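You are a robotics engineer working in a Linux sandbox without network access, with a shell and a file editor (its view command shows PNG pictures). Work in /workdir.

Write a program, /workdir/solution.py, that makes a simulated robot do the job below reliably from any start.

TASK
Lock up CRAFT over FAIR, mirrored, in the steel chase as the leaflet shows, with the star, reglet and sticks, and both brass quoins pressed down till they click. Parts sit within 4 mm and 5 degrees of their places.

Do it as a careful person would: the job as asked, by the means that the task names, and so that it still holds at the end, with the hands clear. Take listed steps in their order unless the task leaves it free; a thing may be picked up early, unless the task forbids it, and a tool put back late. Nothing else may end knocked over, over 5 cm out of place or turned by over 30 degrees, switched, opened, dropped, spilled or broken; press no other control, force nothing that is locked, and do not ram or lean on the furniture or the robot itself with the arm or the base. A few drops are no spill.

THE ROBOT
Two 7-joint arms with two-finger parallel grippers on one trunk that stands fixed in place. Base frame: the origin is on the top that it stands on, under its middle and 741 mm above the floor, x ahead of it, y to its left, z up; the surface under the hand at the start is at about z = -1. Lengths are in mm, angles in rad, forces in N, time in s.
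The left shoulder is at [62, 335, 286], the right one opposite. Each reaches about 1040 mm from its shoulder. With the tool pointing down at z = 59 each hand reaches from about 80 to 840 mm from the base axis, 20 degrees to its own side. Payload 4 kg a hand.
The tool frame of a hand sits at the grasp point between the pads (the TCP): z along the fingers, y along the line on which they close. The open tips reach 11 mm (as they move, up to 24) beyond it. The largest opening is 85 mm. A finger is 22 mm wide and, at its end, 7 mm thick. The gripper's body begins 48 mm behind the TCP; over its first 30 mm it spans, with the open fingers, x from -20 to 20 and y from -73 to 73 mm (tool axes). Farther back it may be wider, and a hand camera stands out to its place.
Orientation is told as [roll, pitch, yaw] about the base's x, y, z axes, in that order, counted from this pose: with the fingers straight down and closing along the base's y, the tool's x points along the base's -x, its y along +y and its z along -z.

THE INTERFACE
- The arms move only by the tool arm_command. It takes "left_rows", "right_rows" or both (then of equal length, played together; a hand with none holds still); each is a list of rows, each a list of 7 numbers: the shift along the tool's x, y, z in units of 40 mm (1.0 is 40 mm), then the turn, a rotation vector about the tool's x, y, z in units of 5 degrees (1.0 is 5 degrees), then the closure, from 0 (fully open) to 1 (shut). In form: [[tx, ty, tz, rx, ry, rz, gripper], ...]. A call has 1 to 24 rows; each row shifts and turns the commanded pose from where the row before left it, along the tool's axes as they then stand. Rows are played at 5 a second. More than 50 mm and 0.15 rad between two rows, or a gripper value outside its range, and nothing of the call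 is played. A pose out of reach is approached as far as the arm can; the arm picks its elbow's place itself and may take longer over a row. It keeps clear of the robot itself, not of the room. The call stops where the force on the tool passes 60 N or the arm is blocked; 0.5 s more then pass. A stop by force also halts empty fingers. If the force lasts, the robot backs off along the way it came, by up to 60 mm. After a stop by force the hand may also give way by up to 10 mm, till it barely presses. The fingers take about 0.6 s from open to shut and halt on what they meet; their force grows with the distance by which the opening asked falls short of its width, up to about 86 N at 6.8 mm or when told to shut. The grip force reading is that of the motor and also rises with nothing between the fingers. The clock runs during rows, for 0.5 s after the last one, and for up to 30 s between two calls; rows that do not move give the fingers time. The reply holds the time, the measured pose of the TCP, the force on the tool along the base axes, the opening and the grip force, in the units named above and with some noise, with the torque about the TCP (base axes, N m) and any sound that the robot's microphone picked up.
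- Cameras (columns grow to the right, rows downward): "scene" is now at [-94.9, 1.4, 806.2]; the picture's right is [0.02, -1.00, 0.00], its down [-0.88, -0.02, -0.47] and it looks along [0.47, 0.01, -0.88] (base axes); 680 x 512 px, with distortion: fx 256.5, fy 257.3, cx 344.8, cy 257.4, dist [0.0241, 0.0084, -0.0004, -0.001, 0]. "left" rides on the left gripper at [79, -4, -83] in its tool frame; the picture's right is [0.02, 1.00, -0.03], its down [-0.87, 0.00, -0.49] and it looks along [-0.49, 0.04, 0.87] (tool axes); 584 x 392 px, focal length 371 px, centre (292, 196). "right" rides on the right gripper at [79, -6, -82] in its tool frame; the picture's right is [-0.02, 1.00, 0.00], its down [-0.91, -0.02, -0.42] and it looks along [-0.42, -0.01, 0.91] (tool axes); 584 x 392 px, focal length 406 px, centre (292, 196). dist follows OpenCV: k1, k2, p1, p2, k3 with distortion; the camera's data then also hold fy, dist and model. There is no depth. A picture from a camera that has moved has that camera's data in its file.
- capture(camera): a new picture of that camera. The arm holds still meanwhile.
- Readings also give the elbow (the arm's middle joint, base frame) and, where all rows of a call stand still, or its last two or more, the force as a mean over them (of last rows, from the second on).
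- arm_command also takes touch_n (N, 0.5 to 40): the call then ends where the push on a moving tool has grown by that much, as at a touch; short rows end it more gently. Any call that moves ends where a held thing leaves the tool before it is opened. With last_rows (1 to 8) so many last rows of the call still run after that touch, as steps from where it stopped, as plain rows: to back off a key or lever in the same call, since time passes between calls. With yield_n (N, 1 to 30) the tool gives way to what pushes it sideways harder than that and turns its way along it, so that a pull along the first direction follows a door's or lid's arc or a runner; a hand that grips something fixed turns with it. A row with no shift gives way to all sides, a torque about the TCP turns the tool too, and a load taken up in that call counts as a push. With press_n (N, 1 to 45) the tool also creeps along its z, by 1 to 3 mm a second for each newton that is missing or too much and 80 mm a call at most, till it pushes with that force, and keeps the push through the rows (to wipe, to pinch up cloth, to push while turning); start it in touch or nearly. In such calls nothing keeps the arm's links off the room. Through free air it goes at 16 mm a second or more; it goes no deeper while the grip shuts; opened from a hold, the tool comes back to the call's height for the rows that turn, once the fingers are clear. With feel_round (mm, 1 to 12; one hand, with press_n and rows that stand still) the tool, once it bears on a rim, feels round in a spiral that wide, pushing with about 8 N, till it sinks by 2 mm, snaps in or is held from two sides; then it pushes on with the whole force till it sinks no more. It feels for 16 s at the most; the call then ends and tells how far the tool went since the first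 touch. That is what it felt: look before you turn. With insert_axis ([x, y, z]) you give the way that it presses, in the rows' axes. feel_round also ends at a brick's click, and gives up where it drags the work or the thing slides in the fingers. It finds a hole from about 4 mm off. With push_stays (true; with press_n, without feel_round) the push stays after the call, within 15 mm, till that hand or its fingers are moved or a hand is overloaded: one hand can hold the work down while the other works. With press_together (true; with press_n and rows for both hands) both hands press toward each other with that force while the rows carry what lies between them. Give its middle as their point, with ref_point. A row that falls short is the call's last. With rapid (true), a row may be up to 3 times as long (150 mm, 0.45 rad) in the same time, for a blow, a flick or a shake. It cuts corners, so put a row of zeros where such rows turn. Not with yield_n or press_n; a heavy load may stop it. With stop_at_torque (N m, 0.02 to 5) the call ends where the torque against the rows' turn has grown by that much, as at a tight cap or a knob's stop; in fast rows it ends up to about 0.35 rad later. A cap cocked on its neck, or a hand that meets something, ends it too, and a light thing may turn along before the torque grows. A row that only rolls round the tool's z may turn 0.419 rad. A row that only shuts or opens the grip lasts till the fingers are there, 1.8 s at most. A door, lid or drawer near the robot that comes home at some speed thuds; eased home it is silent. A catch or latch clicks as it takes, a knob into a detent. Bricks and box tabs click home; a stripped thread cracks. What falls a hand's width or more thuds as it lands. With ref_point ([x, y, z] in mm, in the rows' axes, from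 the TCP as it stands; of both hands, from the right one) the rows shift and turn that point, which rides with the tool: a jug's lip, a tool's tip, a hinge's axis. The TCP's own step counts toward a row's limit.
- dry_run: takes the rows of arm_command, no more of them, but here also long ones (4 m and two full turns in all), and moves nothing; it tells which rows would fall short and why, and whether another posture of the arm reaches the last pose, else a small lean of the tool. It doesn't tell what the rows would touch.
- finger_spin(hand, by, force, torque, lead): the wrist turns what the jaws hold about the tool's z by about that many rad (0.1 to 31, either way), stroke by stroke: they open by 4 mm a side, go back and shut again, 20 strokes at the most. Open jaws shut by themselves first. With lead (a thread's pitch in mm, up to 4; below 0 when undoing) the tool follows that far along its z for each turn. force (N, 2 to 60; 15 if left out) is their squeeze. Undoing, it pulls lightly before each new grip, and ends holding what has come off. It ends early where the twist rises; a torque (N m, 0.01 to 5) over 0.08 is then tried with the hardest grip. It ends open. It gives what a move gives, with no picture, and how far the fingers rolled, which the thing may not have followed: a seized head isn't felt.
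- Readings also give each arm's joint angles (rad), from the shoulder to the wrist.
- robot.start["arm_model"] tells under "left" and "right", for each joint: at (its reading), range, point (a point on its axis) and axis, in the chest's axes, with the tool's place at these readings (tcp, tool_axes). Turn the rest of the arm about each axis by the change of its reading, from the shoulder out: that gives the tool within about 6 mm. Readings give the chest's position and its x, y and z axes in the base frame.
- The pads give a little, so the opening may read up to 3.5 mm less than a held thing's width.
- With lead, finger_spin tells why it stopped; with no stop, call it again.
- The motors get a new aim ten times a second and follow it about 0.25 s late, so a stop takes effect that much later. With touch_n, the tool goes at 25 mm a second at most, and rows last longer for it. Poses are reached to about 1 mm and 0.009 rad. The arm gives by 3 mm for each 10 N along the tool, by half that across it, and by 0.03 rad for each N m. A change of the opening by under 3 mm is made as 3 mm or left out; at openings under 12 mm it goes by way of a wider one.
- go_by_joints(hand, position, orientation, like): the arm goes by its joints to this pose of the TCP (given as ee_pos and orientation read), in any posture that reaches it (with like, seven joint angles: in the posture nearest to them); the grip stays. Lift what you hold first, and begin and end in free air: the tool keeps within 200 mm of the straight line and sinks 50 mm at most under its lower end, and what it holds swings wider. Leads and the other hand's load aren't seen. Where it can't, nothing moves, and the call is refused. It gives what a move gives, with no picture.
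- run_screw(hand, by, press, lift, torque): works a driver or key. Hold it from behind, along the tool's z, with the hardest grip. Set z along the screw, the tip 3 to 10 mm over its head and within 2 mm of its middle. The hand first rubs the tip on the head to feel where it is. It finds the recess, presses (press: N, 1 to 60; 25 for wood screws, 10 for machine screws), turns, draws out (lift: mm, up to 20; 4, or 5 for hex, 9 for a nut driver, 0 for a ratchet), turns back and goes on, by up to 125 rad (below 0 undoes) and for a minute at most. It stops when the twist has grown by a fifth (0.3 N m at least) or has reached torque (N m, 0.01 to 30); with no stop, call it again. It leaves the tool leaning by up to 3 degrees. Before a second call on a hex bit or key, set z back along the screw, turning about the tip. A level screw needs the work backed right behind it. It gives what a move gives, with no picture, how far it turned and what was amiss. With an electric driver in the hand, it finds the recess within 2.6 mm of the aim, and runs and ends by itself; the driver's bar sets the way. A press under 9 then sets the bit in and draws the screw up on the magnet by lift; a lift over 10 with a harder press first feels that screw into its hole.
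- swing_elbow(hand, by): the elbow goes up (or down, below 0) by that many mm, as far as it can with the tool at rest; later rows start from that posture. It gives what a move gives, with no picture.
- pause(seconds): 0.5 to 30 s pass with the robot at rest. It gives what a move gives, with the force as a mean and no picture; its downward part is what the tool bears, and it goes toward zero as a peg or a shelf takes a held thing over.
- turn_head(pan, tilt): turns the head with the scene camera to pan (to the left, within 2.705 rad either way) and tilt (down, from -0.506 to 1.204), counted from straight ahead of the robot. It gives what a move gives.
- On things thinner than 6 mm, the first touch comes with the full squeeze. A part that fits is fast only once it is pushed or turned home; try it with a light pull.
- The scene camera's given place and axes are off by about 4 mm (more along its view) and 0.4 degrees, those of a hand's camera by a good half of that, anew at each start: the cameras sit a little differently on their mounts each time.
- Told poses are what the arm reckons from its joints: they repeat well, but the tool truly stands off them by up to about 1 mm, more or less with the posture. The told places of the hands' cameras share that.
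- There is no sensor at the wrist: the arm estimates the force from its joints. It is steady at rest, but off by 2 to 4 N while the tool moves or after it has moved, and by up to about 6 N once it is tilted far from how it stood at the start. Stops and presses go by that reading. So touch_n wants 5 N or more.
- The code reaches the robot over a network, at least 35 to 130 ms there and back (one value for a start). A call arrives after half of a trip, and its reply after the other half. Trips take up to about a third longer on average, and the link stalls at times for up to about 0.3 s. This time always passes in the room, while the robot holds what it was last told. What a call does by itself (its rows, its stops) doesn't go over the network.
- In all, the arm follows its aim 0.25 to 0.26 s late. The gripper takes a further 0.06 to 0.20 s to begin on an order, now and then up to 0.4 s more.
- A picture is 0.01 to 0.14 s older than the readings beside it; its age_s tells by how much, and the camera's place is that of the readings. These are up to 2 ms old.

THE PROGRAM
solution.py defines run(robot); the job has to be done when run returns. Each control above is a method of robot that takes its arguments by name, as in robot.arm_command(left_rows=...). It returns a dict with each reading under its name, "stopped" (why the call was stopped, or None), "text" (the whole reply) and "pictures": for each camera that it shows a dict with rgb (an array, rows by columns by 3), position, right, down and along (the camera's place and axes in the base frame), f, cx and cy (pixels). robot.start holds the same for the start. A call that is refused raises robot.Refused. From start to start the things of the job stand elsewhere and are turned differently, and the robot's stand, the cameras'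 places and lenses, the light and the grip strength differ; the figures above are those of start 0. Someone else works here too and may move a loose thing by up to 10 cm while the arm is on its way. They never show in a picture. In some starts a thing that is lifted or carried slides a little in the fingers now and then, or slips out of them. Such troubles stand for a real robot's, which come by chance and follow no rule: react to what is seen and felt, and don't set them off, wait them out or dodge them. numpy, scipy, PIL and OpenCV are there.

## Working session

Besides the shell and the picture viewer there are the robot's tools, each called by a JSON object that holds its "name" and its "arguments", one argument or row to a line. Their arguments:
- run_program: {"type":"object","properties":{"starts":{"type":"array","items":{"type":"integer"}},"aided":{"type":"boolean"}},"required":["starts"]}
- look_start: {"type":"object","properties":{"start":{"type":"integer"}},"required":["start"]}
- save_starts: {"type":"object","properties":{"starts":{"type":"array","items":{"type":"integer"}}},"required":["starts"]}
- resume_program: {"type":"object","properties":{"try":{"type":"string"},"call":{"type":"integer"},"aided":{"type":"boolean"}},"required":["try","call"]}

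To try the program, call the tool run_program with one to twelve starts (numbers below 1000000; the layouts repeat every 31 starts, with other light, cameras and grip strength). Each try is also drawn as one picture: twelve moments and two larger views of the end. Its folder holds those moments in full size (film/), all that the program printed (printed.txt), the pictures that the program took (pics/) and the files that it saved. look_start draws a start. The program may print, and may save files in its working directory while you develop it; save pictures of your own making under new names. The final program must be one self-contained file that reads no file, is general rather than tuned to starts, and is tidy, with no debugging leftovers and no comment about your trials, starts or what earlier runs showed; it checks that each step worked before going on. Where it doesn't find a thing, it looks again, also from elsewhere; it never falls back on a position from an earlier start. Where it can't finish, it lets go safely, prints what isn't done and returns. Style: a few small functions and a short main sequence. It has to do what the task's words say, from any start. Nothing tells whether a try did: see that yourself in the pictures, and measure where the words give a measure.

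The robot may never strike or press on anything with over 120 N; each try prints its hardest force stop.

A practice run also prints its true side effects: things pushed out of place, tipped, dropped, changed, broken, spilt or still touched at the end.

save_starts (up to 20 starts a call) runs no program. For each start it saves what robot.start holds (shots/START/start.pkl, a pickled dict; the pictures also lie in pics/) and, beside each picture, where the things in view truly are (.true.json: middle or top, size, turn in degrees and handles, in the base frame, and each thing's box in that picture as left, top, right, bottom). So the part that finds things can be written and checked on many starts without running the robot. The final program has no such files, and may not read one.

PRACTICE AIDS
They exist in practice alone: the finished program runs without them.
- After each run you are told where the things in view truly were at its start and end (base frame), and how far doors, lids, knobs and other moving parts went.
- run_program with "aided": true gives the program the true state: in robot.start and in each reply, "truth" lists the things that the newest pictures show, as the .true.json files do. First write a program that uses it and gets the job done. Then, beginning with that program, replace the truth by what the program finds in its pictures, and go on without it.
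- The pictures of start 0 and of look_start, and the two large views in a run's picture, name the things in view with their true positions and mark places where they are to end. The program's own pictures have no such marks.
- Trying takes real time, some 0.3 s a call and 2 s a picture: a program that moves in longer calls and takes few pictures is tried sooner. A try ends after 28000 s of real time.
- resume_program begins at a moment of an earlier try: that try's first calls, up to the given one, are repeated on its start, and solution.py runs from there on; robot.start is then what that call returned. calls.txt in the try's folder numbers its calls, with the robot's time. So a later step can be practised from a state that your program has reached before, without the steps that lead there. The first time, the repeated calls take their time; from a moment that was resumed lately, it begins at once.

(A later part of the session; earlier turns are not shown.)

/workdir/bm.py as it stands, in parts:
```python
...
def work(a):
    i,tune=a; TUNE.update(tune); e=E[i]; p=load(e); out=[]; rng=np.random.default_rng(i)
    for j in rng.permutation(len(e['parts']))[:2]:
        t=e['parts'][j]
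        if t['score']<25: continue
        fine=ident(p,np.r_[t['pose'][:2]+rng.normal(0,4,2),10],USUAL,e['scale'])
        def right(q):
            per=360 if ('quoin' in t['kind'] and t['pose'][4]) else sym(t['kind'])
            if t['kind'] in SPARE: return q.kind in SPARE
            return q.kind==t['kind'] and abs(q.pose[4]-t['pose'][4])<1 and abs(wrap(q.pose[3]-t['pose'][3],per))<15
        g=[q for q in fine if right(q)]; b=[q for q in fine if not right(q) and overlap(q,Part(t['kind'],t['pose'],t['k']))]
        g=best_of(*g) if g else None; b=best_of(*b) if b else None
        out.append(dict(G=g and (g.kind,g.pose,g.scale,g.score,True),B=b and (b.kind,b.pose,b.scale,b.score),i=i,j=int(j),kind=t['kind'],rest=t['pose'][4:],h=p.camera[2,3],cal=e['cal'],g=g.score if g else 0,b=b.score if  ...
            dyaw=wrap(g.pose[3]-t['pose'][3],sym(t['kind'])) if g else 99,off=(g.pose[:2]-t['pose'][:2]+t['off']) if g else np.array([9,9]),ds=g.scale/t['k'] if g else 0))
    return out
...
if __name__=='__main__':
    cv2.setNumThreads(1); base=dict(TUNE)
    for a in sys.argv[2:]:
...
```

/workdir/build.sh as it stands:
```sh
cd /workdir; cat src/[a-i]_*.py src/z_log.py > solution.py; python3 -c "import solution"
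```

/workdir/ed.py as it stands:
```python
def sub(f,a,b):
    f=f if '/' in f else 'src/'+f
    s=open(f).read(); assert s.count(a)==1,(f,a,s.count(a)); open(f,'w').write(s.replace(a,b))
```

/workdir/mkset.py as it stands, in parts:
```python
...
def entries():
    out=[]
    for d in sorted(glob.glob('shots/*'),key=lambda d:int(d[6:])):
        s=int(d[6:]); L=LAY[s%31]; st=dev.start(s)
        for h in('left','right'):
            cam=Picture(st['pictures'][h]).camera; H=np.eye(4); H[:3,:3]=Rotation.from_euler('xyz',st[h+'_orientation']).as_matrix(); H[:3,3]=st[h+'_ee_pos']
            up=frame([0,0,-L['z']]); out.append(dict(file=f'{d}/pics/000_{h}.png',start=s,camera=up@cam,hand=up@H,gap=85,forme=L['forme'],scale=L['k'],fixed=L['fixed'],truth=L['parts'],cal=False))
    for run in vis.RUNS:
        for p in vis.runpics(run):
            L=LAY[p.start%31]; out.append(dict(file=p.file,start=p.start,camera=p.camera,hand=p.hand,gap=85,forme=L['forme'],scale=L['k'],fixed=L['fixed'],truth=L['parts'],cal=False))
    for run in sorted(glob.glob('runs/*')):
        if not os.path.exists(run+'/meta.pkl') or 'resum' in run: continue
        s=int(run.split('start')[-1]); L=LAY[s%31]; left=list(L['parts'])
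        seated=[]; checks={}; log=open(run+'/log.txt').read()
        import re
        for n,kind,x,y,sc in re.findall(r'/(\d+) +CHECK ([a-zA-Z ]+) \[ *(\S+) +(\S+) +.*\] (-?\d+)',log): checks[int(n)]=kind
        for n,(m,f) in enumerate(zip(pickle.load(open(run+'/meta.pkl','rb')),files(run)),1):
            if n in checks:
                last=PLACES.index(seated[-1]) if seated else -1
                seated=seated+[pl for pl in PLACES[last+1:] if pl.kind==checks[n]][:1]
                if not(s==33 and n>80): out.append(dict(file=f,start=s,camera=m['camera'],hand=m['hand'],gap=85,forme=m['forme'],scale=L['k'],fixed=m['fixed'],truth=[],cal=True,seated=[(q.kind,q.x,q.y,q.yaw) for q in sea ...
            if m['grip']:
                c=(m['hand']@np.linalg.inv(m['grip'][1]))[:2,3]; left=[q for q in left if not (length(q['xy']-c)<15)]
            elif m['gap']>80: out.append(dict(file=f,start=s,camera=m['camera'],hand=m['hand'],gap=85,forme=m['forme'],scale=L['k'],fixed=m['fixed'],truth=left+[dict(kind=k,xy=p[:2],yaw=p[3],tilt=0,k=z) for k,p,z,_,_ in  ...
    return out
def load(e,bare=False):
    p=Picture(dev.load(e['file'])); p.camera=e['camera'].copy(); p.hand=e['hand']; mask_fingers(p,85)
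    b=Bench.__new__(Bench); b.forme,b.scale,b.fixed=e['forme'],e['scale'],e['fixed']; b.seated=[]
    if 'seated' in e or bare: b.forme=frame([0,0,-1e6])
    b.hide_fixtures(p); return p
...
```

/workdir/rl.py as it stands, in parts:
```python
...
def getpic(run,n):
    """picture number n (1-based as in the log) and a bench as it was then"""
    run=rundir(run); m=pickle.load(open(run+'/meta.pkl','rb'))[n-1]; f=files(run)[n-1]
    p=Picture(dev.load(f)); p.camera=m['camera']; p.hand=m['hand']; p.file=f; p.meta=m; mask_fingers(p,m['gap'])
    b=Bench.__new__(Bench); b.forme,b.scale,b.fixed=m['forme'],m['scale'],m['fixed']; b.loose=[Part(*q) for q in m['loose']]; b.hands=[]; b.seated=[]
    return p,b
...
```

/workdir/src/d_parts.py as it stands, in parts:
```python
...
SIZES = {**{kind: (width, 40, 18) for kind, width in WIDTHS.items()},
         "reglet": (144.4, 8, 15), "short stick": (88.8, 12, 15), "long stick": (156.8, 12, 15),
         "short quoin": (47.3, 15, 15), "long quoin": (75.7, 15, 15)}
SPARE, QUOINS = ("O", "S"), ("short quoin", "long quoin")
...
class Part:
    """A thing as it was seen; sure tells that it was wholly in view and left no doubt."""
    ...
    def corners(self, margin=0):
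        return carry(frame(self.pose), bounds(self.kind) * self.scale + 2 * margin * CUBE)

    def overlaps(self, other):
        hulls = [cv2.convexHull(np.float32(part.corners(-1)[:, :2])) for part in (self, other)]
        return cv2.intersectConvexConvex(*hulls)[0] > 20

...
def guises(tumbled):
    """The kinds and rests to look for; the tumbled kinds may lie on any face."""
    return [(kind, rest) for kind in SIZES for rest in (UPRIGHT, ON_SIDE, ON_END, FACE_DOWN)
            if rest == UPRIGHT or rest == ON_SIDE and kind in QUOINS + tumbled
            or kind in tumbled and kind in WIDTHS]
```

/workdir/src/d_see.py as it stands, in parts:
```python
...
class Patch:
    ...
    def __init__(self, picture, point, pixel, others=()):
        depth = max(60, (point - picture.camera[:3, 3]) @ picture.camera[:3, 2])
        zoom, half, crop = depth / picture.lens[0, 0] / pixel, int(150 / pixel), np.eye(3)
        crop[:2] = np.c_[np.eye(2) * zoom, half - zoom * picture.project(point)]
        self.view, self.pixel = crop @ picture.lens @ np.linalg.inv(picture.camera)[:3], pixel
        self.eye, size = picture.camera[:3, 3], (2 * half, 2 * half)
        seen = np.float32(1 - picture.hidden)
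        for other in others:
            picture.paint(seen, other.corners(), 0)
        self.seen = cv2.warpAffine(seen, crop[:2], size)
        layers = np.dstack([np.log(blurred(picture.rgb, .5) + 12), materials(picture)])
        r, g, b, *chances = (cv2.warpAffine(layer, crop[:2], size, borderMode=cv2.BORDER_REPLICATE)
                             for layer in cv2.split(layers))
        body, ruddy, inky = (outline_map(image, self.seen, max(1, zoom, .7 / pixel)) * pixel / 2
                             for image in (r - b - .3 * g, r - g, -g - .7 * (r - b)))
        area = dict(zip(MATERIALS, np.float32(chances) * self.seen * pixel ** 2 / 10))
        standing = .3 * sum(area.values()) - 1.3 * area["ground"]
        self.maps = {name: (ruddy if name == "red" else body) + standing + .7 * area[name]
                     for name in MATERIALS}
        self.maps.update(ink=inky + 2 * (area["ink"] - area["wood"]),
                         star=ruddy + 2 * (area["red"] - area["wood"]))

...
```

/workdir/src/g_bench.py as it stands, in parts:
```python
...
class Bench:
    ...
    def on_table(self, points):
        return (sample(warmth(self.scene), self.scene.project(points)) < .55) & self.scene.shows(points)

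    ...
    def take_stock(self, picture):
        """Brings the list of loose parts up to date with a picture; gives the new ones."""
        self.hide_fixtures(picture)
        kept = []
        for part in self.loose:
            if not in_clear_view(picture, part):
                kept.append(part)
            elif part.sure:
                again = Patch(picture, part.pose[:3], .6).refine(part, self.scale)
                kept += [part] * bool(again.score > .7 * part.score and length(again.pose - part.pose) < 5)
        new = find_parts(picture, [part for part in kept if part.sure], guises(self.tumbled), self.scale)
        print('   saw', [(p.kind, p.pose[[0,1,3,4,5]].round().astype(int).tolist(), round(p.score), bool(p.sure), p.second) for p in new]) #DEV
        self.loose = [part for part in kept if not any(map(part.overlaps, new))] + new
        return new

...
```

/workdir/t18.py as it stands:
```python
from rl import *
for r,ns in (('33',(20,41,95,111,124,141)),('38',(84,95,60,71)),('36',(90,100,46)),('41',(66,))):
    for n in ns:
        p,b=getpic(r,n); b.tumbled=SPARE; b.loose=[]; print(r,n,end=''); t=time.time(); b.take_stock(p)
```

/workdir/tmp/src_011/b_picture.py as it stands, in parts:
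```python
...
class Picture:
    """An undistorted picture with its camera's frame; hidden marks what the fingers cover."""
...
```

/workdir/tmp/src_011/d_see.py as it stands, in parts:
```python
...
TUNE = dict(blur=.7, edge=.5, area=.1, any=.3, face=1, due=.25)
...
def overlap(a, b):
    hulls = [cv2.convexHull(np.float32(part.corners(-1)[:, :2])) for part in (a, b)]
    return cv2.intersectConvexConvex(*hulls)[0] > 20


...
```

View /tmp/m.png

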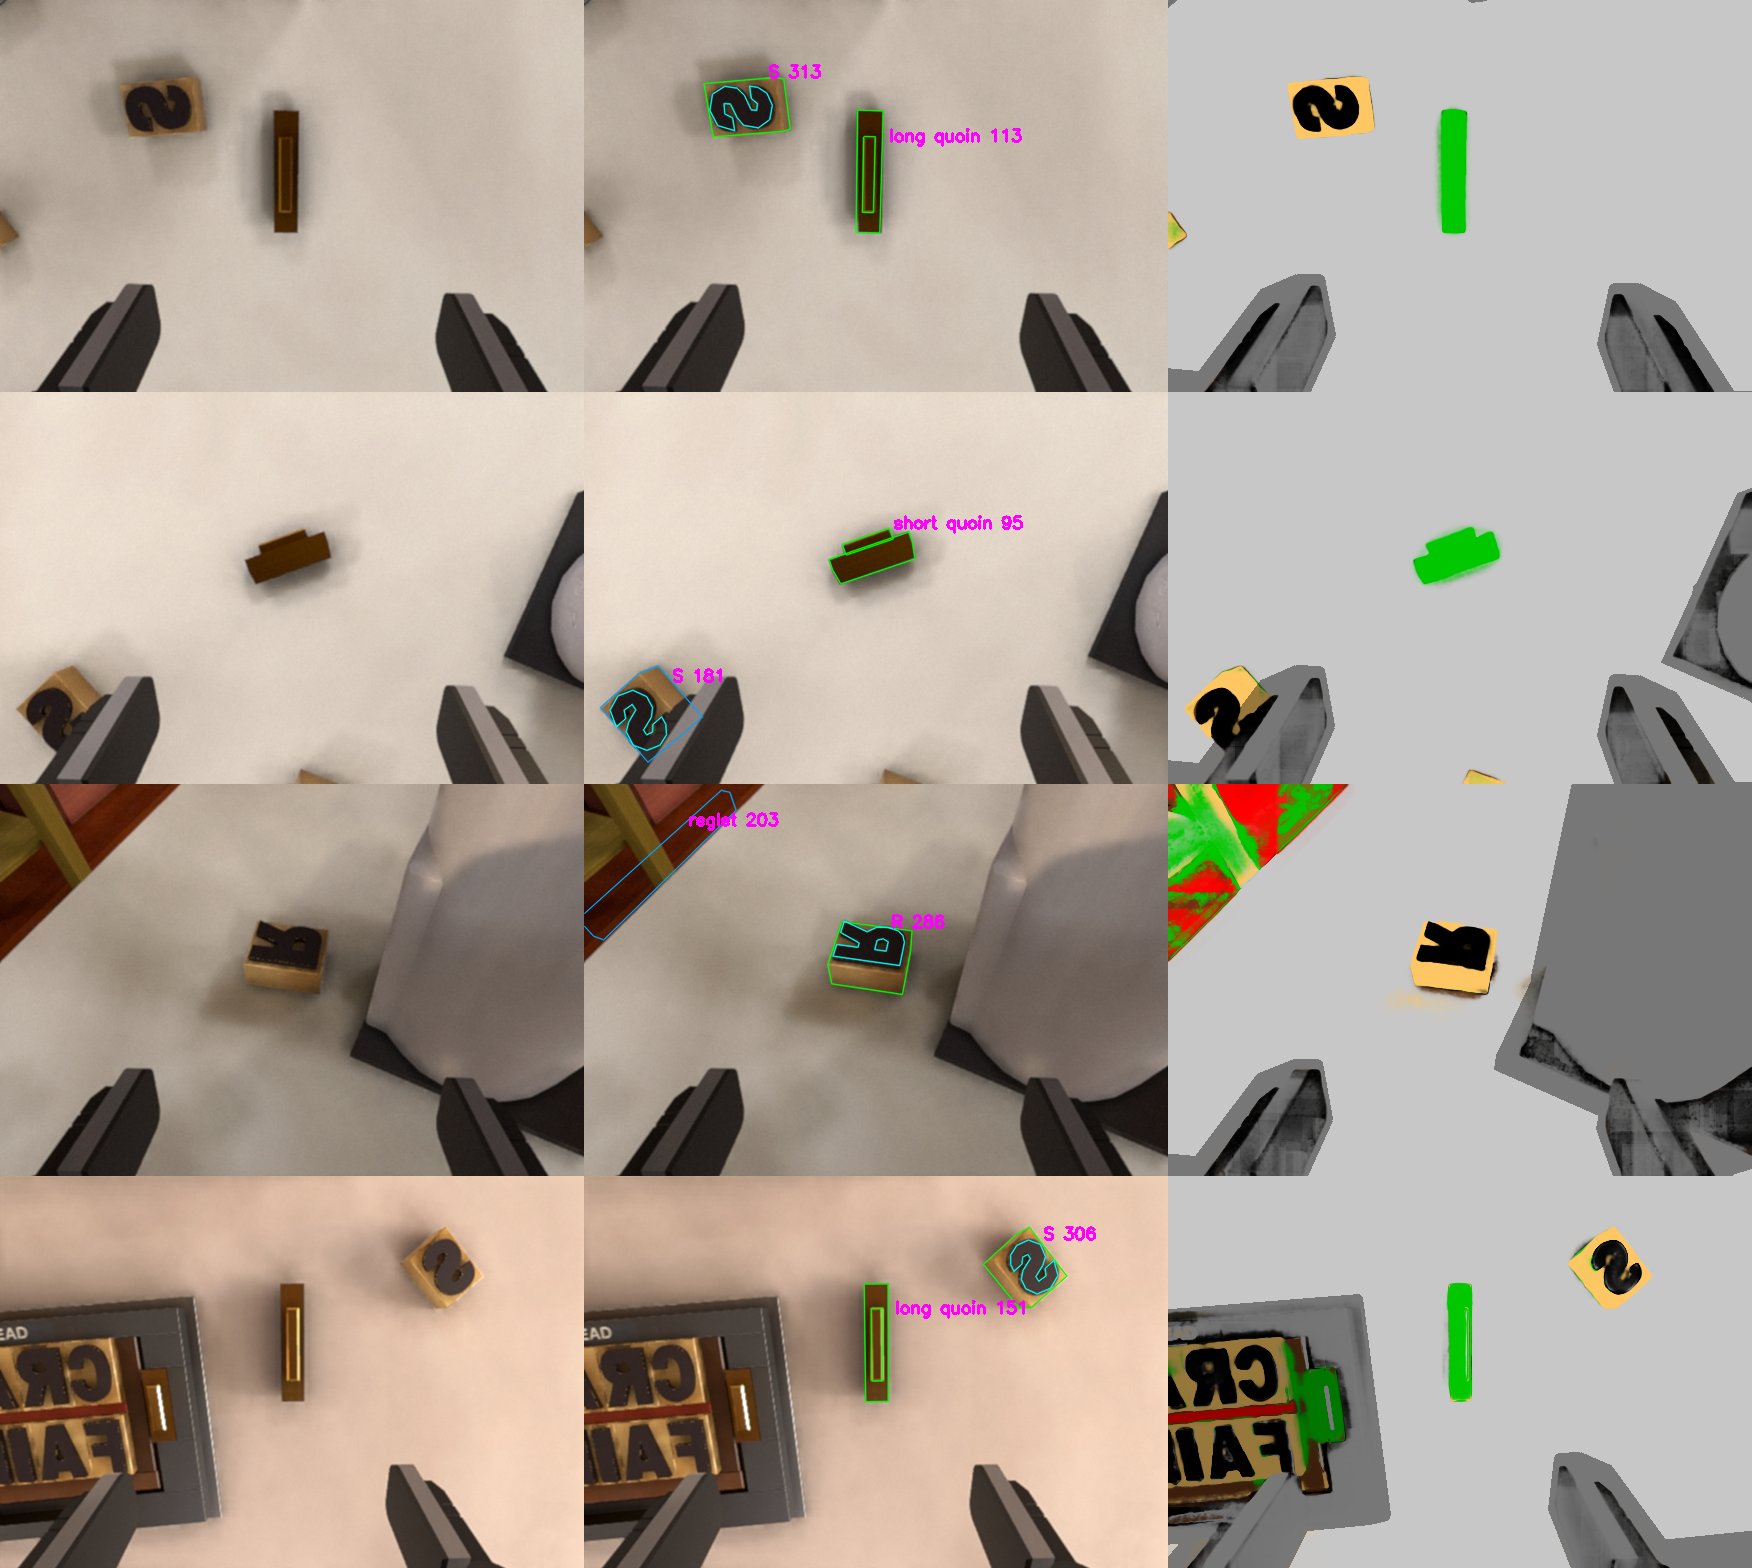

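```bash
cd /workdir && python3 - <<'E'
from ed import sub
sub('./mkset.py',"in m['loose'] if abs(p","in m['loose'] if k in SIZES and abs(p")
sub('./bm.py',"TUNE.update(tune); ","rl.TUNE=tune; ")
sub('./bm.py',"USUAL","guises(SPARE)"); sub('./bm.py',"overlap(q,Part(t['kind'],t['pose'],t['k']))","q.overlaps(Part(t['kind'],t['pose'],t['k']))"); sub('./bm.py',"base=dict(TUNE)","base={}"); sub('./bm.py',"[:30]","[:22]")
sub('d_see.py',"(r - b - .3 * g, r - g,","(TUNE['a']*(r - b) - TUNE['b'] * g - TUNE['c']*chances[0], r - g,")
E
python3 mkset.py | tail -1 && python3 pix.py && python3 tr.py 12 2 | tail -1 && timeout 400 python3 bm.py 3 "a=1,b=.3,c=0" "a=0,b=0,c=1" "a=1,b=.3,c=1"
```

```text
[np.float64(0.99), np.float64(0.99), np.float64(0.99), np.float64(1.0), np.float64(0.99), np.float64(0.99), np.float64(1.01), np.float64(0.97), np.float64(1.01), np.float64(1.0), np.float64(1.02), np.float64(1.02), np.float64(1.03), np.float64(1.02), np.float64(0.98), np.float64(0.97), np.float64(1.02), np.float64(1.0), np.float64(1.01), np.float64(1.0), np.float64(0.98), np.float64(0.98), np.float64(1.02), np.float64(1.01), np.float64(0.98), np.float64(0.99), np.float64(0.99), np.float64(0.97), np.float64(1.04), np.float64(1.03), np.float64(1.0)]
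(709291, 14) [471544  78887  72361  24585  36646  25268]
loss 0.066 [0.985, 0.964, 0.963, 0.992, 0.968, 0.965] [0.898, 0.979, 0.981, 0.992, 0.92, 1.0]
{'a': 1, 'b': 0.3, 'c': 0} 328 wrong 10 (needed 9 ) margins [0.01 0.1  0.22 0.33] off [1.42 2.8  5.54] rank [ 1.  4. 99.] yaw [0.5 1.  2.5]
105
{'a': 0, 'b': 0, 'c': 1} 328 wrong 4 (needed 3 ) margins [0.05 0.11 0.22 0.33] off [1.33 2.88 5.54] rank [ 0.  4. 99.] yaw [0.5  1.   1.56]
108
{'a': 1, 'b': 0.3, 'c': 1} 328 wrong 4 (needed 3 ) margins [0.05 0.11 0.22 0.33] off [1.4  2.88 5.54] rank [ 0.  4. 99.] yaw [0.5 1.  2.5]
107multiprocessing.pool.RemoteTraceback: 
"""
Traceback (most recent call last):
  File "/workdir/mkset.py", line 48, in work
    P=Patch(p,poses[0][:3],.6); c=[P.slide(kind,q,k,12) for q in poses]; i=np.argmax([x.score for x in c]); q=c[i]
  File "/workdir/src/d_see.py", line 49, in __init__
    for image in (TUNE['a']*(r - b) - TUNE['b'] * g - TUNE['c']*chances[0], r - g, -g - .7 * (r - b)))
                  ^^^^
NameError: name 'TUNE' is not defined
"""

The above exception was the direct cause of the following exception:

Traceback (most recent call last):
  File "/workdir/mkset.py", line 61, in <module>
    with Pool(2) as pool: E=pool.map(work,entries(),8)
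                            ~~~~~~~~^^^^^^^^^^^^^^^^^^
NameError: name 'TUNE' is not defined
```

```bash
cd /workdir && python3 - <<'E'
from ed import sub
sub('d_see.py',"""                             for image in (TUNE['a']*(r - b) - TUNE['b'] * g - TUNE['c']*chances[0], r - g, -g - .7 * (r - b)))""","""                             for image in (r - b - .3 * g - chances[0], r - g, .7 * (b - r) - g))""")
sub('g_bench.py',"""guises(self.tumbled), self.scale)
""","""guises(self.tumbled), self.scale)
        new = [part for part in new if part.sure or self.on_table(part.corners(15)).mean() > .6]
""")
import re
s=open('mkset.py').read(); s=re.sub(r"    print\(\[round\(np.mean.*\n","",s); open('mkset.py','w').write(s)
E
python3 mkset.py && python3 pix.py && python3 tr.py 12 2 && python3 t18.py && sh build.sh
```

```text
818 1850 [1.57 4.08 5.41 6.46] [ 62.77 100.   100.   239.82]
(718911, 14) [478493  79326  72926  24563  36772  26831]
loss 0.062 [0.987, 0.969, 0.96, 0.995, 0.97, 0.971] [0.91, 0.981, 0.977, 0.991, 0.89, 1.0]
loss 0.063 [0.986, 0.968, 0.962, 0.994, 0.972, 0.968] [0.913, 0.97, 0.983, 0.989, 0.892, 1.0]
loss 0.062 [0.986, 0.972, 0.963, 0.995, 0.967, 0.964] [0.916, 0.975, 0.982, 0.992, 0.895, 1.0]
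loss 0.063 [0.987, 0.969, 0.96, 0.992, 0.967, 0.968] [0.909, 0.97, 0.982, 0.992, 0.929, 1.0]
33 20Traceback (most recent call last):
  File "/workdir/t18.py", line 4, in <module>
    p,b=getpic(r,n); b.tumbled=SPARE; b.loose=[]; print(r,n,end=''); t=time.time(); b.take_stock(p)
                                                                                    ~~~~~~~~~~~~^^^
  File "/workdir/src/g_bench.py", line 130, in take_stock
    new = [part for part in new if part.sure or self.on_table(part.corners(15)).mean() > .6]
                                                ~~~~~~~~~~~~~^^^^^^^^^^^^^^^^^^
  File "/workdir/src/g_bench.py", line 20, in on_table
    return (sample(warmth(self.scene), self.scene.project(points)) < .55) & self.scene.shows(points)
                          ^^^^^^^^^^
AttributeError: 'Bench' object has no attribute 'scene'. Did you mean: 'scale'?
```

```bash
cd /workdir && python3 - <<'E'
from ed import sub
sub('./rl.py',"b.hands=[]; b.seated=[]","b.hands=[]; b.seated=[Part(*q) for q in m.get('seated',[])]; b.tumbled=SPARE; b.scene=Picture(dev.load(sorted(glob.glob(run+'/pics/*scene.png'))[-1]))")
sub('z_log.py',"        loose=[","        seated=[(q.kind, q.pose, q.scale) for q in b.seated], loose=[")
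E
python3 t18.py | cut -c1-200 && sh build.sh
```

```text
33 20   saw [('star', [255, 71, 98, 0, 0], 378, False, 160), ('long quoin', [378, 246, 275, 90, 0], 59, False, 59), ('T', [218, 157, 150, 0, 0], 254, True, 178), ('A', [107, 215, 22, 0, 0], 355, False
33 41   saw [('O', [433, 65, 132, 0, 0], 380, True, 269), ('C', [464, -7, 236, 0, 0], 263, True, 237), ('long stick', [477, -162, 84, 0, 0], 147, False, 145)]
33 95   saw [('R', [399, -414, 136, 0, 0], 369, True, 276), ('S', [469, -377, 262, 0, 0], 289, True, 237), ('O', [529, -280, 4, 180, 0], 97, False, 96), ('short stick', [292, -437, 52, 0, 0], 152, Fal
33 111   saw [('R', [399, -413, 134, 0, 0], 335, True, 253), ('S', [468, -377, 262, 0, 0], 284, True, 221), ('F', [524, -276, 4, 0, 0], 105, False, 101), ('short stick', [292, -436, 52, 0, 0], 163, Fa
33 124   saw [('F', [525, -276, 4, 0, 0], 237, True, 175), ('long stick', [477, -166, 84, 0, 0], 333, False, 224), ('S', [469, -377, 84, 0, 0], 92, False, 86)]
33 141   saw [('F', [525, -276, 4, 0, 0], 249, True, 178), ('long stick', [476, -166, 84, 0, 0], 361, False, 241), ('S', [469, -377, 85, 0, 0], 83, False, 78)]
38 84   saw [('short quoin', [249, -285, 42, 90, 0], 115, True, 84), ('S', [333, -154, 65, 0, 0], 186, False, 150)]
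38 95   saw [('S', [331, -154, 246, 0, 0], 323, True, 239), ('long quoin', [375, -223, 59, 0, 0], 127, True, 99)]
38 60   saw [('R', [-36, 318, 286, 0, 0], 290, True, 223)]
38 71   saw [('O', [330, -152, 66, 0, 0], 153, False, 148), ('F', [176, -162, 92, 0, 0], 240, True, 148)]
36 90   saw [('O', [365, 269, 42, 90, 0], 124, True, 24), ('long quoin', [300, 423, 264, 90, 0], 227, False, 182)]
36 100   saw [('S', [441, -250, 312, 0, 0], 320, True, 267), ('long quoin', [391, -144, 0, 0, 0], 176, True, 121)]
36 46   saw [('R', [272, 219, 150, 0, 0], 336, True, 240), ('S', [368, 273, 310, 0, 90], 215, True, 47), ('long quoin', [299, 424, 264, 90, 0], 122, False, 109)]
41 66   saw [('I', [206, 38, 115, 0, 0], 169, True, 101)]
```

{"name": "run_program", "arguments": {
  "starts": [36,221,224,227]
}}

```text
start 36: the program ran to its end; ended at 592 s after 310 calls; force stops 0; side effects: none; picture: runs/017_start36/film.png
truly, at the start (base frame, mm): letter c type block middle [158.0, -116.0, 7.0], turned -65.0 degrees; letter r type block middle [228.0, 436.0, 7.0], turned 149.0 degrees; letter a type block middle [301.0, 205.0, 7.0], turned -3.0 degrees; letter f type block middle [441.0, -114.0, 7.0], turned 64.0 degrees; letter t type block middle [167.0, -32.0, 7.0], turned -172.0 degrees; letter f type block middle [356.0, -237.0, 7.0], turned -155.0 degrees; letter a type block middle [568.0, -355.0, 7.0], turned -68.0 degrees; letter i type block middle [265.0, -131.0, 7.0], turned -169.0 degrees; letter r type block middle [473.0, -342.0, 7.0], turned -88.0 degrees; star type block middle [423.0, 431.0, 7.0], turned 69.0 degrees; thin red reglet middle [251.0, 324.0, 3.0], turned 90.0 degrees; short spacing stick middle [283.0, -296.0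, 3.0], turned 111.0 degrees; long spacing stick middle [466.0, 53.0, 3.0], turned -79.0 degrees; short quoin middle [466.0, 331.0, 3.0], turned 31.0 degrees; long quoin middle [296.0, 425.0, 3.0], turned -96.0 degrees; poster leaflet middle [617.0, 55.0, 135.0], turned -85.0 degrees
truly, at the end (base frame, mm): letter c type block middle [373.0, -8.0, 11.0], turned -86.0 degrees; letter r type block middle [228.0, 436.0, 7.0], turned 149.0 degrees; letter a type block middle [369.0, 59.0, 11.0], turned -86.0 degrees; letter f type block middle [367.0, 91.0, 11.0], turned -86.0 degrees; letter t type block middle [365.0, 119.0, 11.0], turned -86.0 degrees; letter f type block middle [356.0, -237.0, 7.0], turned -155.0 degrees; letter a type block middle [568.0, -355.0, 7.0], turned -68.0 degrees; letter i type block middle [265.0, -131.0, 7.0], turned -169.0 degrees; letter r type block middle [371.0, 24.0, 11.0], turned -86.0 degrees; star type block middle [423.0, 431.0, 7.0], turned 69.0 degrees; thin red reglet middle [318.0, 41.0, 7.0], turned 94.0 degrees; short spacing stick middle [283.0, -296.0, 3.0], turned 111.0 degrees; long spacing stick middle [466.0, 53.0, 3.0], turned -79.0 degrees; short quoin middle [466.0, 331.0, 3.0], turned 31.0 degrees; long quoin middle [296.0, 425.0, 3.0], turned -96.0 degrees; letter o type block middle [366.0, 269.0, 17.0], turned -138.0 degrees

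start 221: the program ran to its end; ended at 553 s after 258 calls; force stops 0; side effects: none; picture: runs/017_start221/film.png
truly, at the start (base frame, mm): letter c type block middle [701.0, -9.0, 5.0], turned -49.0 degrees; letter r type block middle [982.0, -43.0, 5.0], turned 88.0 degrees; letter a type block middle [84.0, -167.0, 5.0], turned 116.0 degrees; letter f type block middle [717.0, -257.0, 5.0], turned -141.0 degrees; letter t type block middle [159.0, -154.0, 5.0], turned -136.0 degrees; letter f type block middle [304.0, 139.0, 5.0], turned 176.0 degrees; letter a type block middle [198.0, 217.0, 5.0], turned 3.0 degrees; letter i type block middle [709.0, 41.0, 5.0], turned 103.0 degrees; letter r type block middle [364.0, 136.0, 5.0], turned 139.0 degrees; star type block middle [219.0, -15.0, 5.0], turned 73.0 degrees; thin red reglet middle [792.0, -236.0, 2.0], turned 86.0 degrees; short spacing stick middle [149.0, 72.0, 2.0], turned 35.0 degrees; long spacing stick middle [519.0, -184.0, 2.0], turned 3.0 degrees; short quoin middle [892.0, -69.0, 2.0], turned -81.0 degrees; long quoin middle [779.0, 98.0, 2.0], turned 29.0 degrees; poster leaflet middle [456.0, -334.0, 125.0], turned 172.0 degrees
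truly, at the end (base frame, mm): letter c type block middle [701.0, -9.0, 5.0], turned -49.0 degrees; letter r type block middle [982.0, -43.0, 5.0], turned 88.0 degrees; letter a type block middle [84.0, -167.0, 5.0], turned 116.0 degrees; letter f type block middle [717.0, -257.0, 5.0], turned -141.0 degrees; letter t type block middle [223.0, -174.0, 5.0], turned -138.0 degrees; letter f type block middle [304.0, 139.0, 5.0], turned 176.0 degrees; letter a type block middle [198.0, 217.0, 5.0], turned 3.0 degrees; letter i type block middle [709.0, 41.0, 5.0], turned 103.0 degrees; letter r type block middle [364.0, 136.0, 5.0], turned 139.0 degrees; star type block middle [219.0, -15.0, 5.0], turned 73.0 degrees; thin red reglet middle [792.0, -236.0, 2.0], turned 86.0 degrees; short spacing stick middle [149.0, 72.0, 2.0], turned 35.0 degrees; long spacing stick middle [519.0, -184.0, 2.0], turned 3.0 degrees; short quoin middle [892.0, -69.0, 2.0], turned -81.0 degrees; long quoin middle [779.0, 98.0, 2.0], turned 29.0 degrees; poster leaflet middle [456.0, -334.0, 125.0], turned 172.0 degrees

start 224: the program ran to its end; ended at 1006 s after 593 calls; force stops 0; side effects: none; picture: runs/017_start224/film.png
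truly, at the start (base frame, mm): letter c type block middle [323.0, -269.0, 6.0], turned -46.0 degrees; letter r type block middle [241.0, -169.0, 6.0], turned -149.0 degrees; letter a type block middle [95.0, 189.0, 6.0], turned 136.0 degrees; letter f type block middle [176.0, -163.0, 6.0], turned 92.0 degrees; letter t type block middle [17.0, 163.0, 6.0], turned 45.0 degrees; letter f type block middle [128.0, -97.0, 6.0], turned 157.0 degrees; letter a type block middle [190.0, 351.0, 6.0], turned 141.0 degrees; letter i type block middle [297.0, 249.0, 6.0], turned -131.0 degrees; letter r type block middle [-36.0, 317.0, 6.0], turned -75.0 degrees; star type block middle [391.0, -109.0, 6.0], turned 48.0 degrees; thin red reglet middle [452.0, 353.0, 3.0], turned 26.0 degrees; short spacing stick middle [367.0, -301.0, 3.0], turned 73.0 degrees; long spacing stick middle [344.0, 40.0, 3.0], turned 81.0 degrees; short quoin middle [252.0, -288.0, 3.0], turned 133.0 degrees; long quoin middle [231.0, 500.0, 3.0], turned 66.0 degrees; poster leaflet middle [517.0, 62.0, 120.0], turned -87.0 degrees
truly, at the end (base frame, mm): letter c type block middle [261.0, 0.0, 10.0], turned -86.0 degrees; letter r type block middle [259.0, 29.0, 10.0], turned -86.0 degrees; letter a type block middle [257.0, 60.0, 10.0], turned -86.0 degrees; letter f type block middle [214.0, -4.0, 10.0], turned -86.0 degrees; letter t type block middle [253.0, 114.0, 10.0], turned -86.0 degrees; letter f type block middle [255.0, 88.0, 10.0], turned -86.0 degrees; letter a type block middle [212.0, 24.0, 10.0], turned -86.0 degrees; letter i type block middle [210.0, 47.0, 10.0], turned -86.0 degrees; letter r type block middle [209.0, 69.0, 10.0], turned -86.0 degrees; star type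 block middle [206.0, 104.0, 10.0], turned 4.0 degrees; thin red reglet middle [234.0, 54.0, 7.0], turned -86.0 degrees; short spacing stick middle [239.0, -22.0, 7.0], turned 4.0 degrees; long spacing stick middle [184.0, 43.0, 7.0], turned 94.0 degrees; short quoin middle [239.0, -37.0, 10.0], turned 94.0 degrees; long quoin middle [170.0, 50.0, 10.0], turned -86.0 degrees; letter o type block middle [247.0, 312.0, 7.0], turned -108.0 degrees

start 227: the program ran to its end; ended at 2267 s after 1215 calls; force stops 0; side effects: none; picture: runs/017_start227/film.png
truly, at the start (base frame, mm): letter c type block middle [254.0, 260.0, 6.0], turned -66.0 degrees; letter r type block middle [246.0, -330.0, 6.0], turned -141.0 degrees; letter a type block middle [363.0, 198.0, 6.0], turned 95.0 degrees; letter f type block middle [145.0, 7.0, 6.0], turned -113.0 degrees; letter t type block middle [348.0, -168.0, 6.0], turned -175.0 degrees; letter f type block middle [272.0, -175.0, 6.0], turned 120.0 degrees; letter a type block middle [202.0, -78.0, 6.0], turned -43.0 degrees; letter i type block middle [207.0, 38.0, 6.0], turned -65.0 degrees; letter r type block middle [457.0, 12.0, 6.0], turned -101.0 degrees; star type block middle [320.0, -268.0, 6.0], turned 27.0 degrees; thin red reglet middle [486.0, -101.0, 2.0], turned 108.0 degrees; short spacing stick middle [336.0, -394.0, 2.0], turned -141.0 degrees; long spacing stick middle [331.0, 438.0, 2.0], turned 168.0 degrees; short quoin middle [335.0, 335.0, 2.0], turned -15.0 degrees; long quoin middle [321.0, 502.0, 2.0], turned -158.0 degrees; letter o type block middle [405.0, 340.0, 6.0], turned -79.0 degrees
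truly, at the end (base frame, mm): letter c type block middle [367.0, -7.0, 10.0], turned -92.0 degrees; letter r type block middle [322.0, 67.0, 10.0], turned -92.0 degrees; letter a type block middle [368.0, 53.0, 10.0], turned -92.0 degrees; letter f type block middle [369.0, 81.0, 10.0], turned -92.0 degrees; letter t type block middle [370.0, 107.0, 10.0], turned -92.0 degrees; letter f type block middle [319.0, -7.0, 10.0], turned -92.0 degrees; letter a type block middle [320.0, 21.0, 10.0], turned -92.0 degrees; letter i type block middle [321.0, 44.0, 10.0], turned -92.0 degrees; letter r type block middle [367.0, 22.0, 10.0], turned -92.0 degrees; star type block middle [323.0, 101.0, 10.0], turned 88.0 degrees; thin red reglet middle [345.0, 50.0, 6.0], turned 88.0 degrees; short spacing stick middle [342.0, -27.0, 6.0], turned 178.0 degrees; long spacing stick middle [295.0, 45.0, 6.0], turned 88.0 degrees; short quoin middle [341.0, -41.0, 9.0], turned -92.0 degrees; long quoin middle [281.0, 51.0, 9.0], turned 88.0 degrees; letter o type block middle [405.0, 340.0, 6.0], turned -79.0 degrees
```

```bash
cd /workdir; ls runs | tail -8; for s in 36 221 224 227; do echo == $s; grep -E "TROUBLE|Not done|CRASH|END|STRAIGHTEN|posture|heard|left the" runs/017_start$s/log.txt | cut -c1-170 | head -24; done
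```

```text
011_start33
011_start36
011_start38
011_start41
017_start221
017_start224
017_start227
017_start36
== 36
3/0    posture left [-1.147, 0.22, -1.243, 1.464, 0.208, 1.602, 3.061] [399.5, 380.1, 399.9]
4/0    posture left [-0.73, 0.07, -0.072, 1.487, 0.003, 1.588, 0.0] [330.6, 539.9, 400.6]
6/0    posture right [-1.148, 0.223, -1.248, 1.464, 0.209, 1.602, 3.058] [399.7, -380.7, 399.8]
7/0    posture right [-0.757, 0.068, -0.096, 1.492, 0.002, 1.581, 0.0] [330.3, -539.9, 399.7]
17/0    posture left [0.374, 0.998, -1.117, 0.939, 0.463, 1.724, 1.88] [380.4, -88.2, 246.6]
23/2    posture left [-0.213, 0.487, -0.867, 2.279, 0.072, 0.29, 0.913] [326.1, 78.3, 126.2]
108/21    posture left [0.019, 0.853, -1.052, 1.991, 0.974, 0.916, -0.101] [362.1, 80.3, 69.9]
110/22    posture left [0.049, 0.906, -0.995, 2.021, 1.065, 0.857, -0.171] [360.5, 82.2, 38.4]
114/22    posture left [-0.038, 0.833, -1.098, 1.997, 0.951, 0.948, -0.068] [365.6, 93.0, 84.0]
120/23    STRAIGHTEN left [-1.72  0.33 -1.39  1.66  0.33  1.43 -0.37]
121/23    posture left [-0.752, 0.072, -0.098, 1.489, 0.009, 1.585, -0.009] [330.5, 539.7, 399.7]
143/26    posture left [-0.421, 0.826, -1.332, 1.957, 0.515, 0.878, 1.016] [347.6, 76.7, 166.7]
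146/27    posture left [-1.401, 0.152, -0.852, 1.662, 0.117, 1.386, -0.129] [330.2, 540.1, 334.3]
172/31    posture right [0.248, 0.093, 1.018, 1.714, -0.084, 1.379, 0.119] [329.6, -539.7, 334.6]
186/33    posture left [0.237, 0.974, -1.072, 1.737, 0.981, 1.07, -0.162] [369.2, -17.8, 70.0]
198/35    STRAIGHTEN left [-1.74  0.47 -1.58  1.66  0.47  1.5  -0.55]
199/35    posture left [-0.716, 0.066, -0.056, 1.491, 0.005, 1.583, -0.005] [330.0, 540.1, 400.3]
203/35    posture right [0.998, 0.571, 0.377, 1.36, -0.283, 1.108, 0.438] [454.8, 77.1, 232.7]
214/37    ! ['stopped in row 12 (right hand): the held thing left the tool; the commanded pose is now the measured one']
214/37 TROUBLE the reglet has left the fingers
222/39    posture right [0.4, 0.11, 1.059, 1.742, -0.099, 1.33, 0.145] [358.1, -507.7, 323.6]
225/39    posture left [0.066, -0.028, -1.141, 1.967, 0.302, 1.309, -1.997] [221.6, 131.2, 295.7]
235/42    STRAIGHTEN left [-1.6   0.82 -1.93  1.66  0.77  1.77 -0.95]
236/42    posture left [-0.735, 0.068, -0.073, 1.491, 0.002, 1.585, 0.0] [330.2, 539.6, 400.7]
== 221
1/0    posture right [-0.408, 0.59, -1.112, 1.471, 0.529, 1.407, 2.424] [496.8, -219.4, 281.6]
3/0    posture left [-1.143, 0.222, -1.241, 1.464, 0.209, 1.604, 3.058] [399.2, 380.1, 399.6]
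4/0    posture left [-0.714, 0.068, -0.054, 1.492, 0.005, 1.581, -0.003] [330.2, 540.2, 399.7]
7/0    posture right [-0.672, 0.068, -0.007, 1.491, -0.002, 1.585, 0.0] [330.6, -540.1, 400.1]
63/12    posture right [-0.838, 0.405, -1.26, 1.679, 0.248, 1.375, 1.777] [401.4, -270.5, 302.1]
64/12    posture right [-1.229, 0.117, -0.63, 1.672, 0.068, 1.377, -0.079] [329.2, -539.6, 334.2]
81/16    posture right [-0.522, 0.192, -1.08, 1.834, 0.243, 1.018, -0.293] [419.0, -176.9, 290.7]
84/17    posture right [-0.281, 0.75, -0.677, 1.475, 0.826, 0.335, -0.408] [779.9, -201.5, 235.1]
87/18    posture right [-1.991, 0.148, -1.613, 1.803, 0.162, 1.19, -0.089] [362.0, -492.6, 328.7]
88/18    STRAIGHTEN right [-1.69  0.26 -1.27  1.67  0.24  1.4  -0.28]
89/18    posture right [-0.759, 0.072, -0.108, 1.489, 0.014, 1.585, -0.014] [330.2, -540.2, 399.7]
114/23    posture right [0.908, 0.417, -1.07, 1.742, 0.576, 0.826, -0.438] [-1.8, 174.8, 282.9]
117/24    posture right [0.745, -0.681, -0.393, 2.306, -0.504, 1.237, 0.846] [-3.4, -139.4, 291.0]
159/33    posture left [-0.216, 0.143, 1.213, 1.869, -0.162, 1.016, 0.084] [168.8, 710.4, 291.1]
162/34    posture left [0.143, 0.084, 0.888, 1.716, -0.063, 1.37, 0.091] [329.6, 539.9, 333.2]
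173/35 TROUBLE the T is not between the fingers
188/36 TROUBLE the T is not between the fingers
201/37    posture left [0.845, 1.15, -1.091, 1.051, 0.817, 1.555, 2.374] [227.4, -203.5, 114.4]
205/38    posture left [0.876, 0.894, -0.689, 1.485, 0.635, 0.993, 0.663] [225.1, -177.3, 74.9]
208/38 TROUBLE the T is not between the fingers
223/39 TROUBLE the T is not between the fingers
238/40 TROUBLE the T is not between the fingers
254/41 TROUBLE the T is not between the fingers
258/41 Not done, since the T is not between the fingers. Not in place: T, F, A, R, C, reglet, star, R, I, A, F, short stick, long stick, short quoin, long quoin.
== 224
1/0    posture right [-0.545, 0.646, -1.3, 1.522, 0.625, 1.447, 2.36] [486.4, -243.3, 281.0]
3/0    posture left [-1.145, 0.22, -1.241, 1.464, 0.208, 1.602, 3.061] [399.3, 380.3, 399.7]
4/0    posture left [-0.679, 0.068, -0.014, 1.489, -0.002, 1.587, 0.003] [329.9, 539.4, 400.6]
7/0    posture right [-0.763, 0.07, -0.108, 1.491, 0.007, 1.581, -0.009] [330.1, -539.7, 399.4]
17/0    posture left [0.449, 0.97, -1.318, 1.223, 0.504, 1.623, 1.702] [236.9, -104.5, 251.5]
23/2    posture left [0.098, 0.393, -0.929, 2.25, 0.34, 0.517, 0.489] [240.8, 54.5, 137.4]
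29/4    posture left [-0.628, -0.604, -1.691, 1.927, -0.318, 0.904, -0.831] [173.1, -43.2, 232.1]
36/6    STRAIGHTEN left [-2.83 -0.23 -1.87  1.66 -0.22  1.42  0.32]
37/6    posture left [-0.672, 0.065, -0.003, 1.494, -0.005, 1.581, 0.007] [330.4, 540.0, 400.0]
127/24    posture left [0.716, 1.047, -1.253, 1.848, 1.108, 1.166, 1.157] [126.0, -96.3, 72.2]
134/25    posture left [0.265, 0.66, -0.927, 2.234, 0.892, 0.682, -0.339] [249.3, 78.0, 71.1]
142/26    posture left [0.033, 0.297, -1.157, 2.232, 0.513, 0.63, -0.49] [236.1, 47.6, 175.2]
145/27    posture left [-1.185, 0.12, -0.782, 1.735, 0.087, 1.297, -0.093] [363.0, 486.5, 317.3]
175/31    posture left [-0.063, 0.902, -1.194, 1.656, 0.653, 0.958, 0.721] [411.3, -25.3, 156.6]
180/32    posture left [0.717, 1.019, -0.986, 1.482, 0.897, 1.134, 0.716] [242.1, -170.1, 73.1]
216/38    posture left [0.101, 0.253, -1.049, 2.229, 0.417, 0.607, -0.389] [236.8, 47.4, 176.2]
220/39    posture left [-0.421, 0.248, -0.466, 2.037, 0.316, 0.721, -0.702] [448.0, 367.8, 193.6]
266/46    posture left [0.11, 0.246, -1.03, 2.231, 0.394, 0.606, -0.361] [236.4, 49.2, 175.6]
269/47    posture left [-0.89, 0.086, -0.44, 1.747, 0.033, 1.29, -0.035] [362.6, 486.1, 317.2]
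488/79    posture right [1.904, 0.389, 1.033, 2.529, 0.075, 0.604, -2.105] [209.7, -244.4, 115.2]
492/80    posture right [-0.195, 0.846, 0.298, 2.026, -0.52, 1.145, 0.079] [283.3, -324.1, 49.1]
522/84    ! ['heard: snap']
559/88    posture right [0.84, 1.22, -1.208, 1.37, 1.367, 1.443, 1.009] [255.7, 220.3, 61.1]
584/91    ! ['heard: snap']
== 227
3/0    posture left [0.759, 0.073, 1.004, 1.517, -0.061, 1.583, -2.899] [399.4, 380.4, 399.9]
4/0    posture left [-0.546, 0.063, 0.129, 1.496, -0.007, 1.583, 0.007] [330.1, 540.1, 400.5]
6/0    posture right [-1.145, 0.22, -1.241, 1.464, 0.208, 1.604, 3.06] [399.5, -380.3, 400.2]
7/0    posture right [-0.71, 0.068, -0.052, 1.492, 0.005, 1.581, -0.005] [330.1, -539.8, 399.6]
17/0    posture left [0.363, 0.826, -1.103, 1.199, 0.511, 1.539, 1.744] [349.4, -82.7, 256.7]
23/2    posture left [0.052, 0.419, -0.744, 2.136, 0.255, 0.552, 0.576] [327.0, 74.0, 137.7]
194/37    posture right [-0.372, 0.826, -1.23, 1.583, 0.621, 1.192, 0.956] [488.6, -134.1, 197.2]
198/38    posture right [-0.052, 0.934, -0.956, 1.672, 0.876, 1.021, 0.682] [486.3, -100.3, 71.1]
255/47    ! ['stopped in row 4 (left hand): the held thing left the tool; the commanded pose is now the measured one']
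255/47 TROUBLE the R has left the fingers
439/76    posture left [0.251, 0.094, 1.021, 1.71, -0.08, 1.381, 0.12] [329.0, 540.6, 335.2]
479/81    ! ['heard: snap']
485/82    posture right [0.623, 0.216, 1.414, 1.756, -0.223, 1.342, 0.304] [359.9, -507.5, 317.5]
486/82    STRAIGHTEN right [ 0.54  0.21  1.45  1.72 -0.21  1.4   0.29]
487/82    posture right [-0.51, 0.061, 0.173, 1.497, -0.016, 1.585, 0.019] [329.7, -539.2, 400.3]
492/82    posture left [0.19, 0.091, 0.922, 2.457, -0.325, 0.447, 0.62] [294.4, 487.3, 148.1]
516/85    posture left [0.346, 0.108, 1.133, 1.71, -0.096, 1.386, 0.14] [329.5, 539.4, 335.3]
539/89    posture right [0.398, 0.12, 1.201, 1.714, -0.108, 1.384, 0.161] [329.3, -539.8, 334.4]
539/89    STRAIGHTEN right [ 0.4   0.12  1.2   1.71 -0.11  1.38  0.16]
540/89    posture right [-0.574, 0.066, 0.103, 1.492, -0.01, 1.587, 0.017] [329.9, -540.1, 400.1]
543/89    posture left [0.89, -0.017, 0.506, 1.932, 0.016, 1.019, -0.044] [392.7, 197.1, 296.6]
546/90    posture left [0.337, 0.103, 1.121, 1.714, -0.094, 1.381, 0.134] [330.1, 539.5, 335.4]
552/91    posture right [0.679, 0.269, -1.056, 1.744, 0.339, 1.079, -0.438] [87.1, 86.3, 299.2]
555/92    posture right [0.009, 0.771, -0.661, 0.981, 0.464, 1.124, -0.052] [718.5, -110.0, 287.9]
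```

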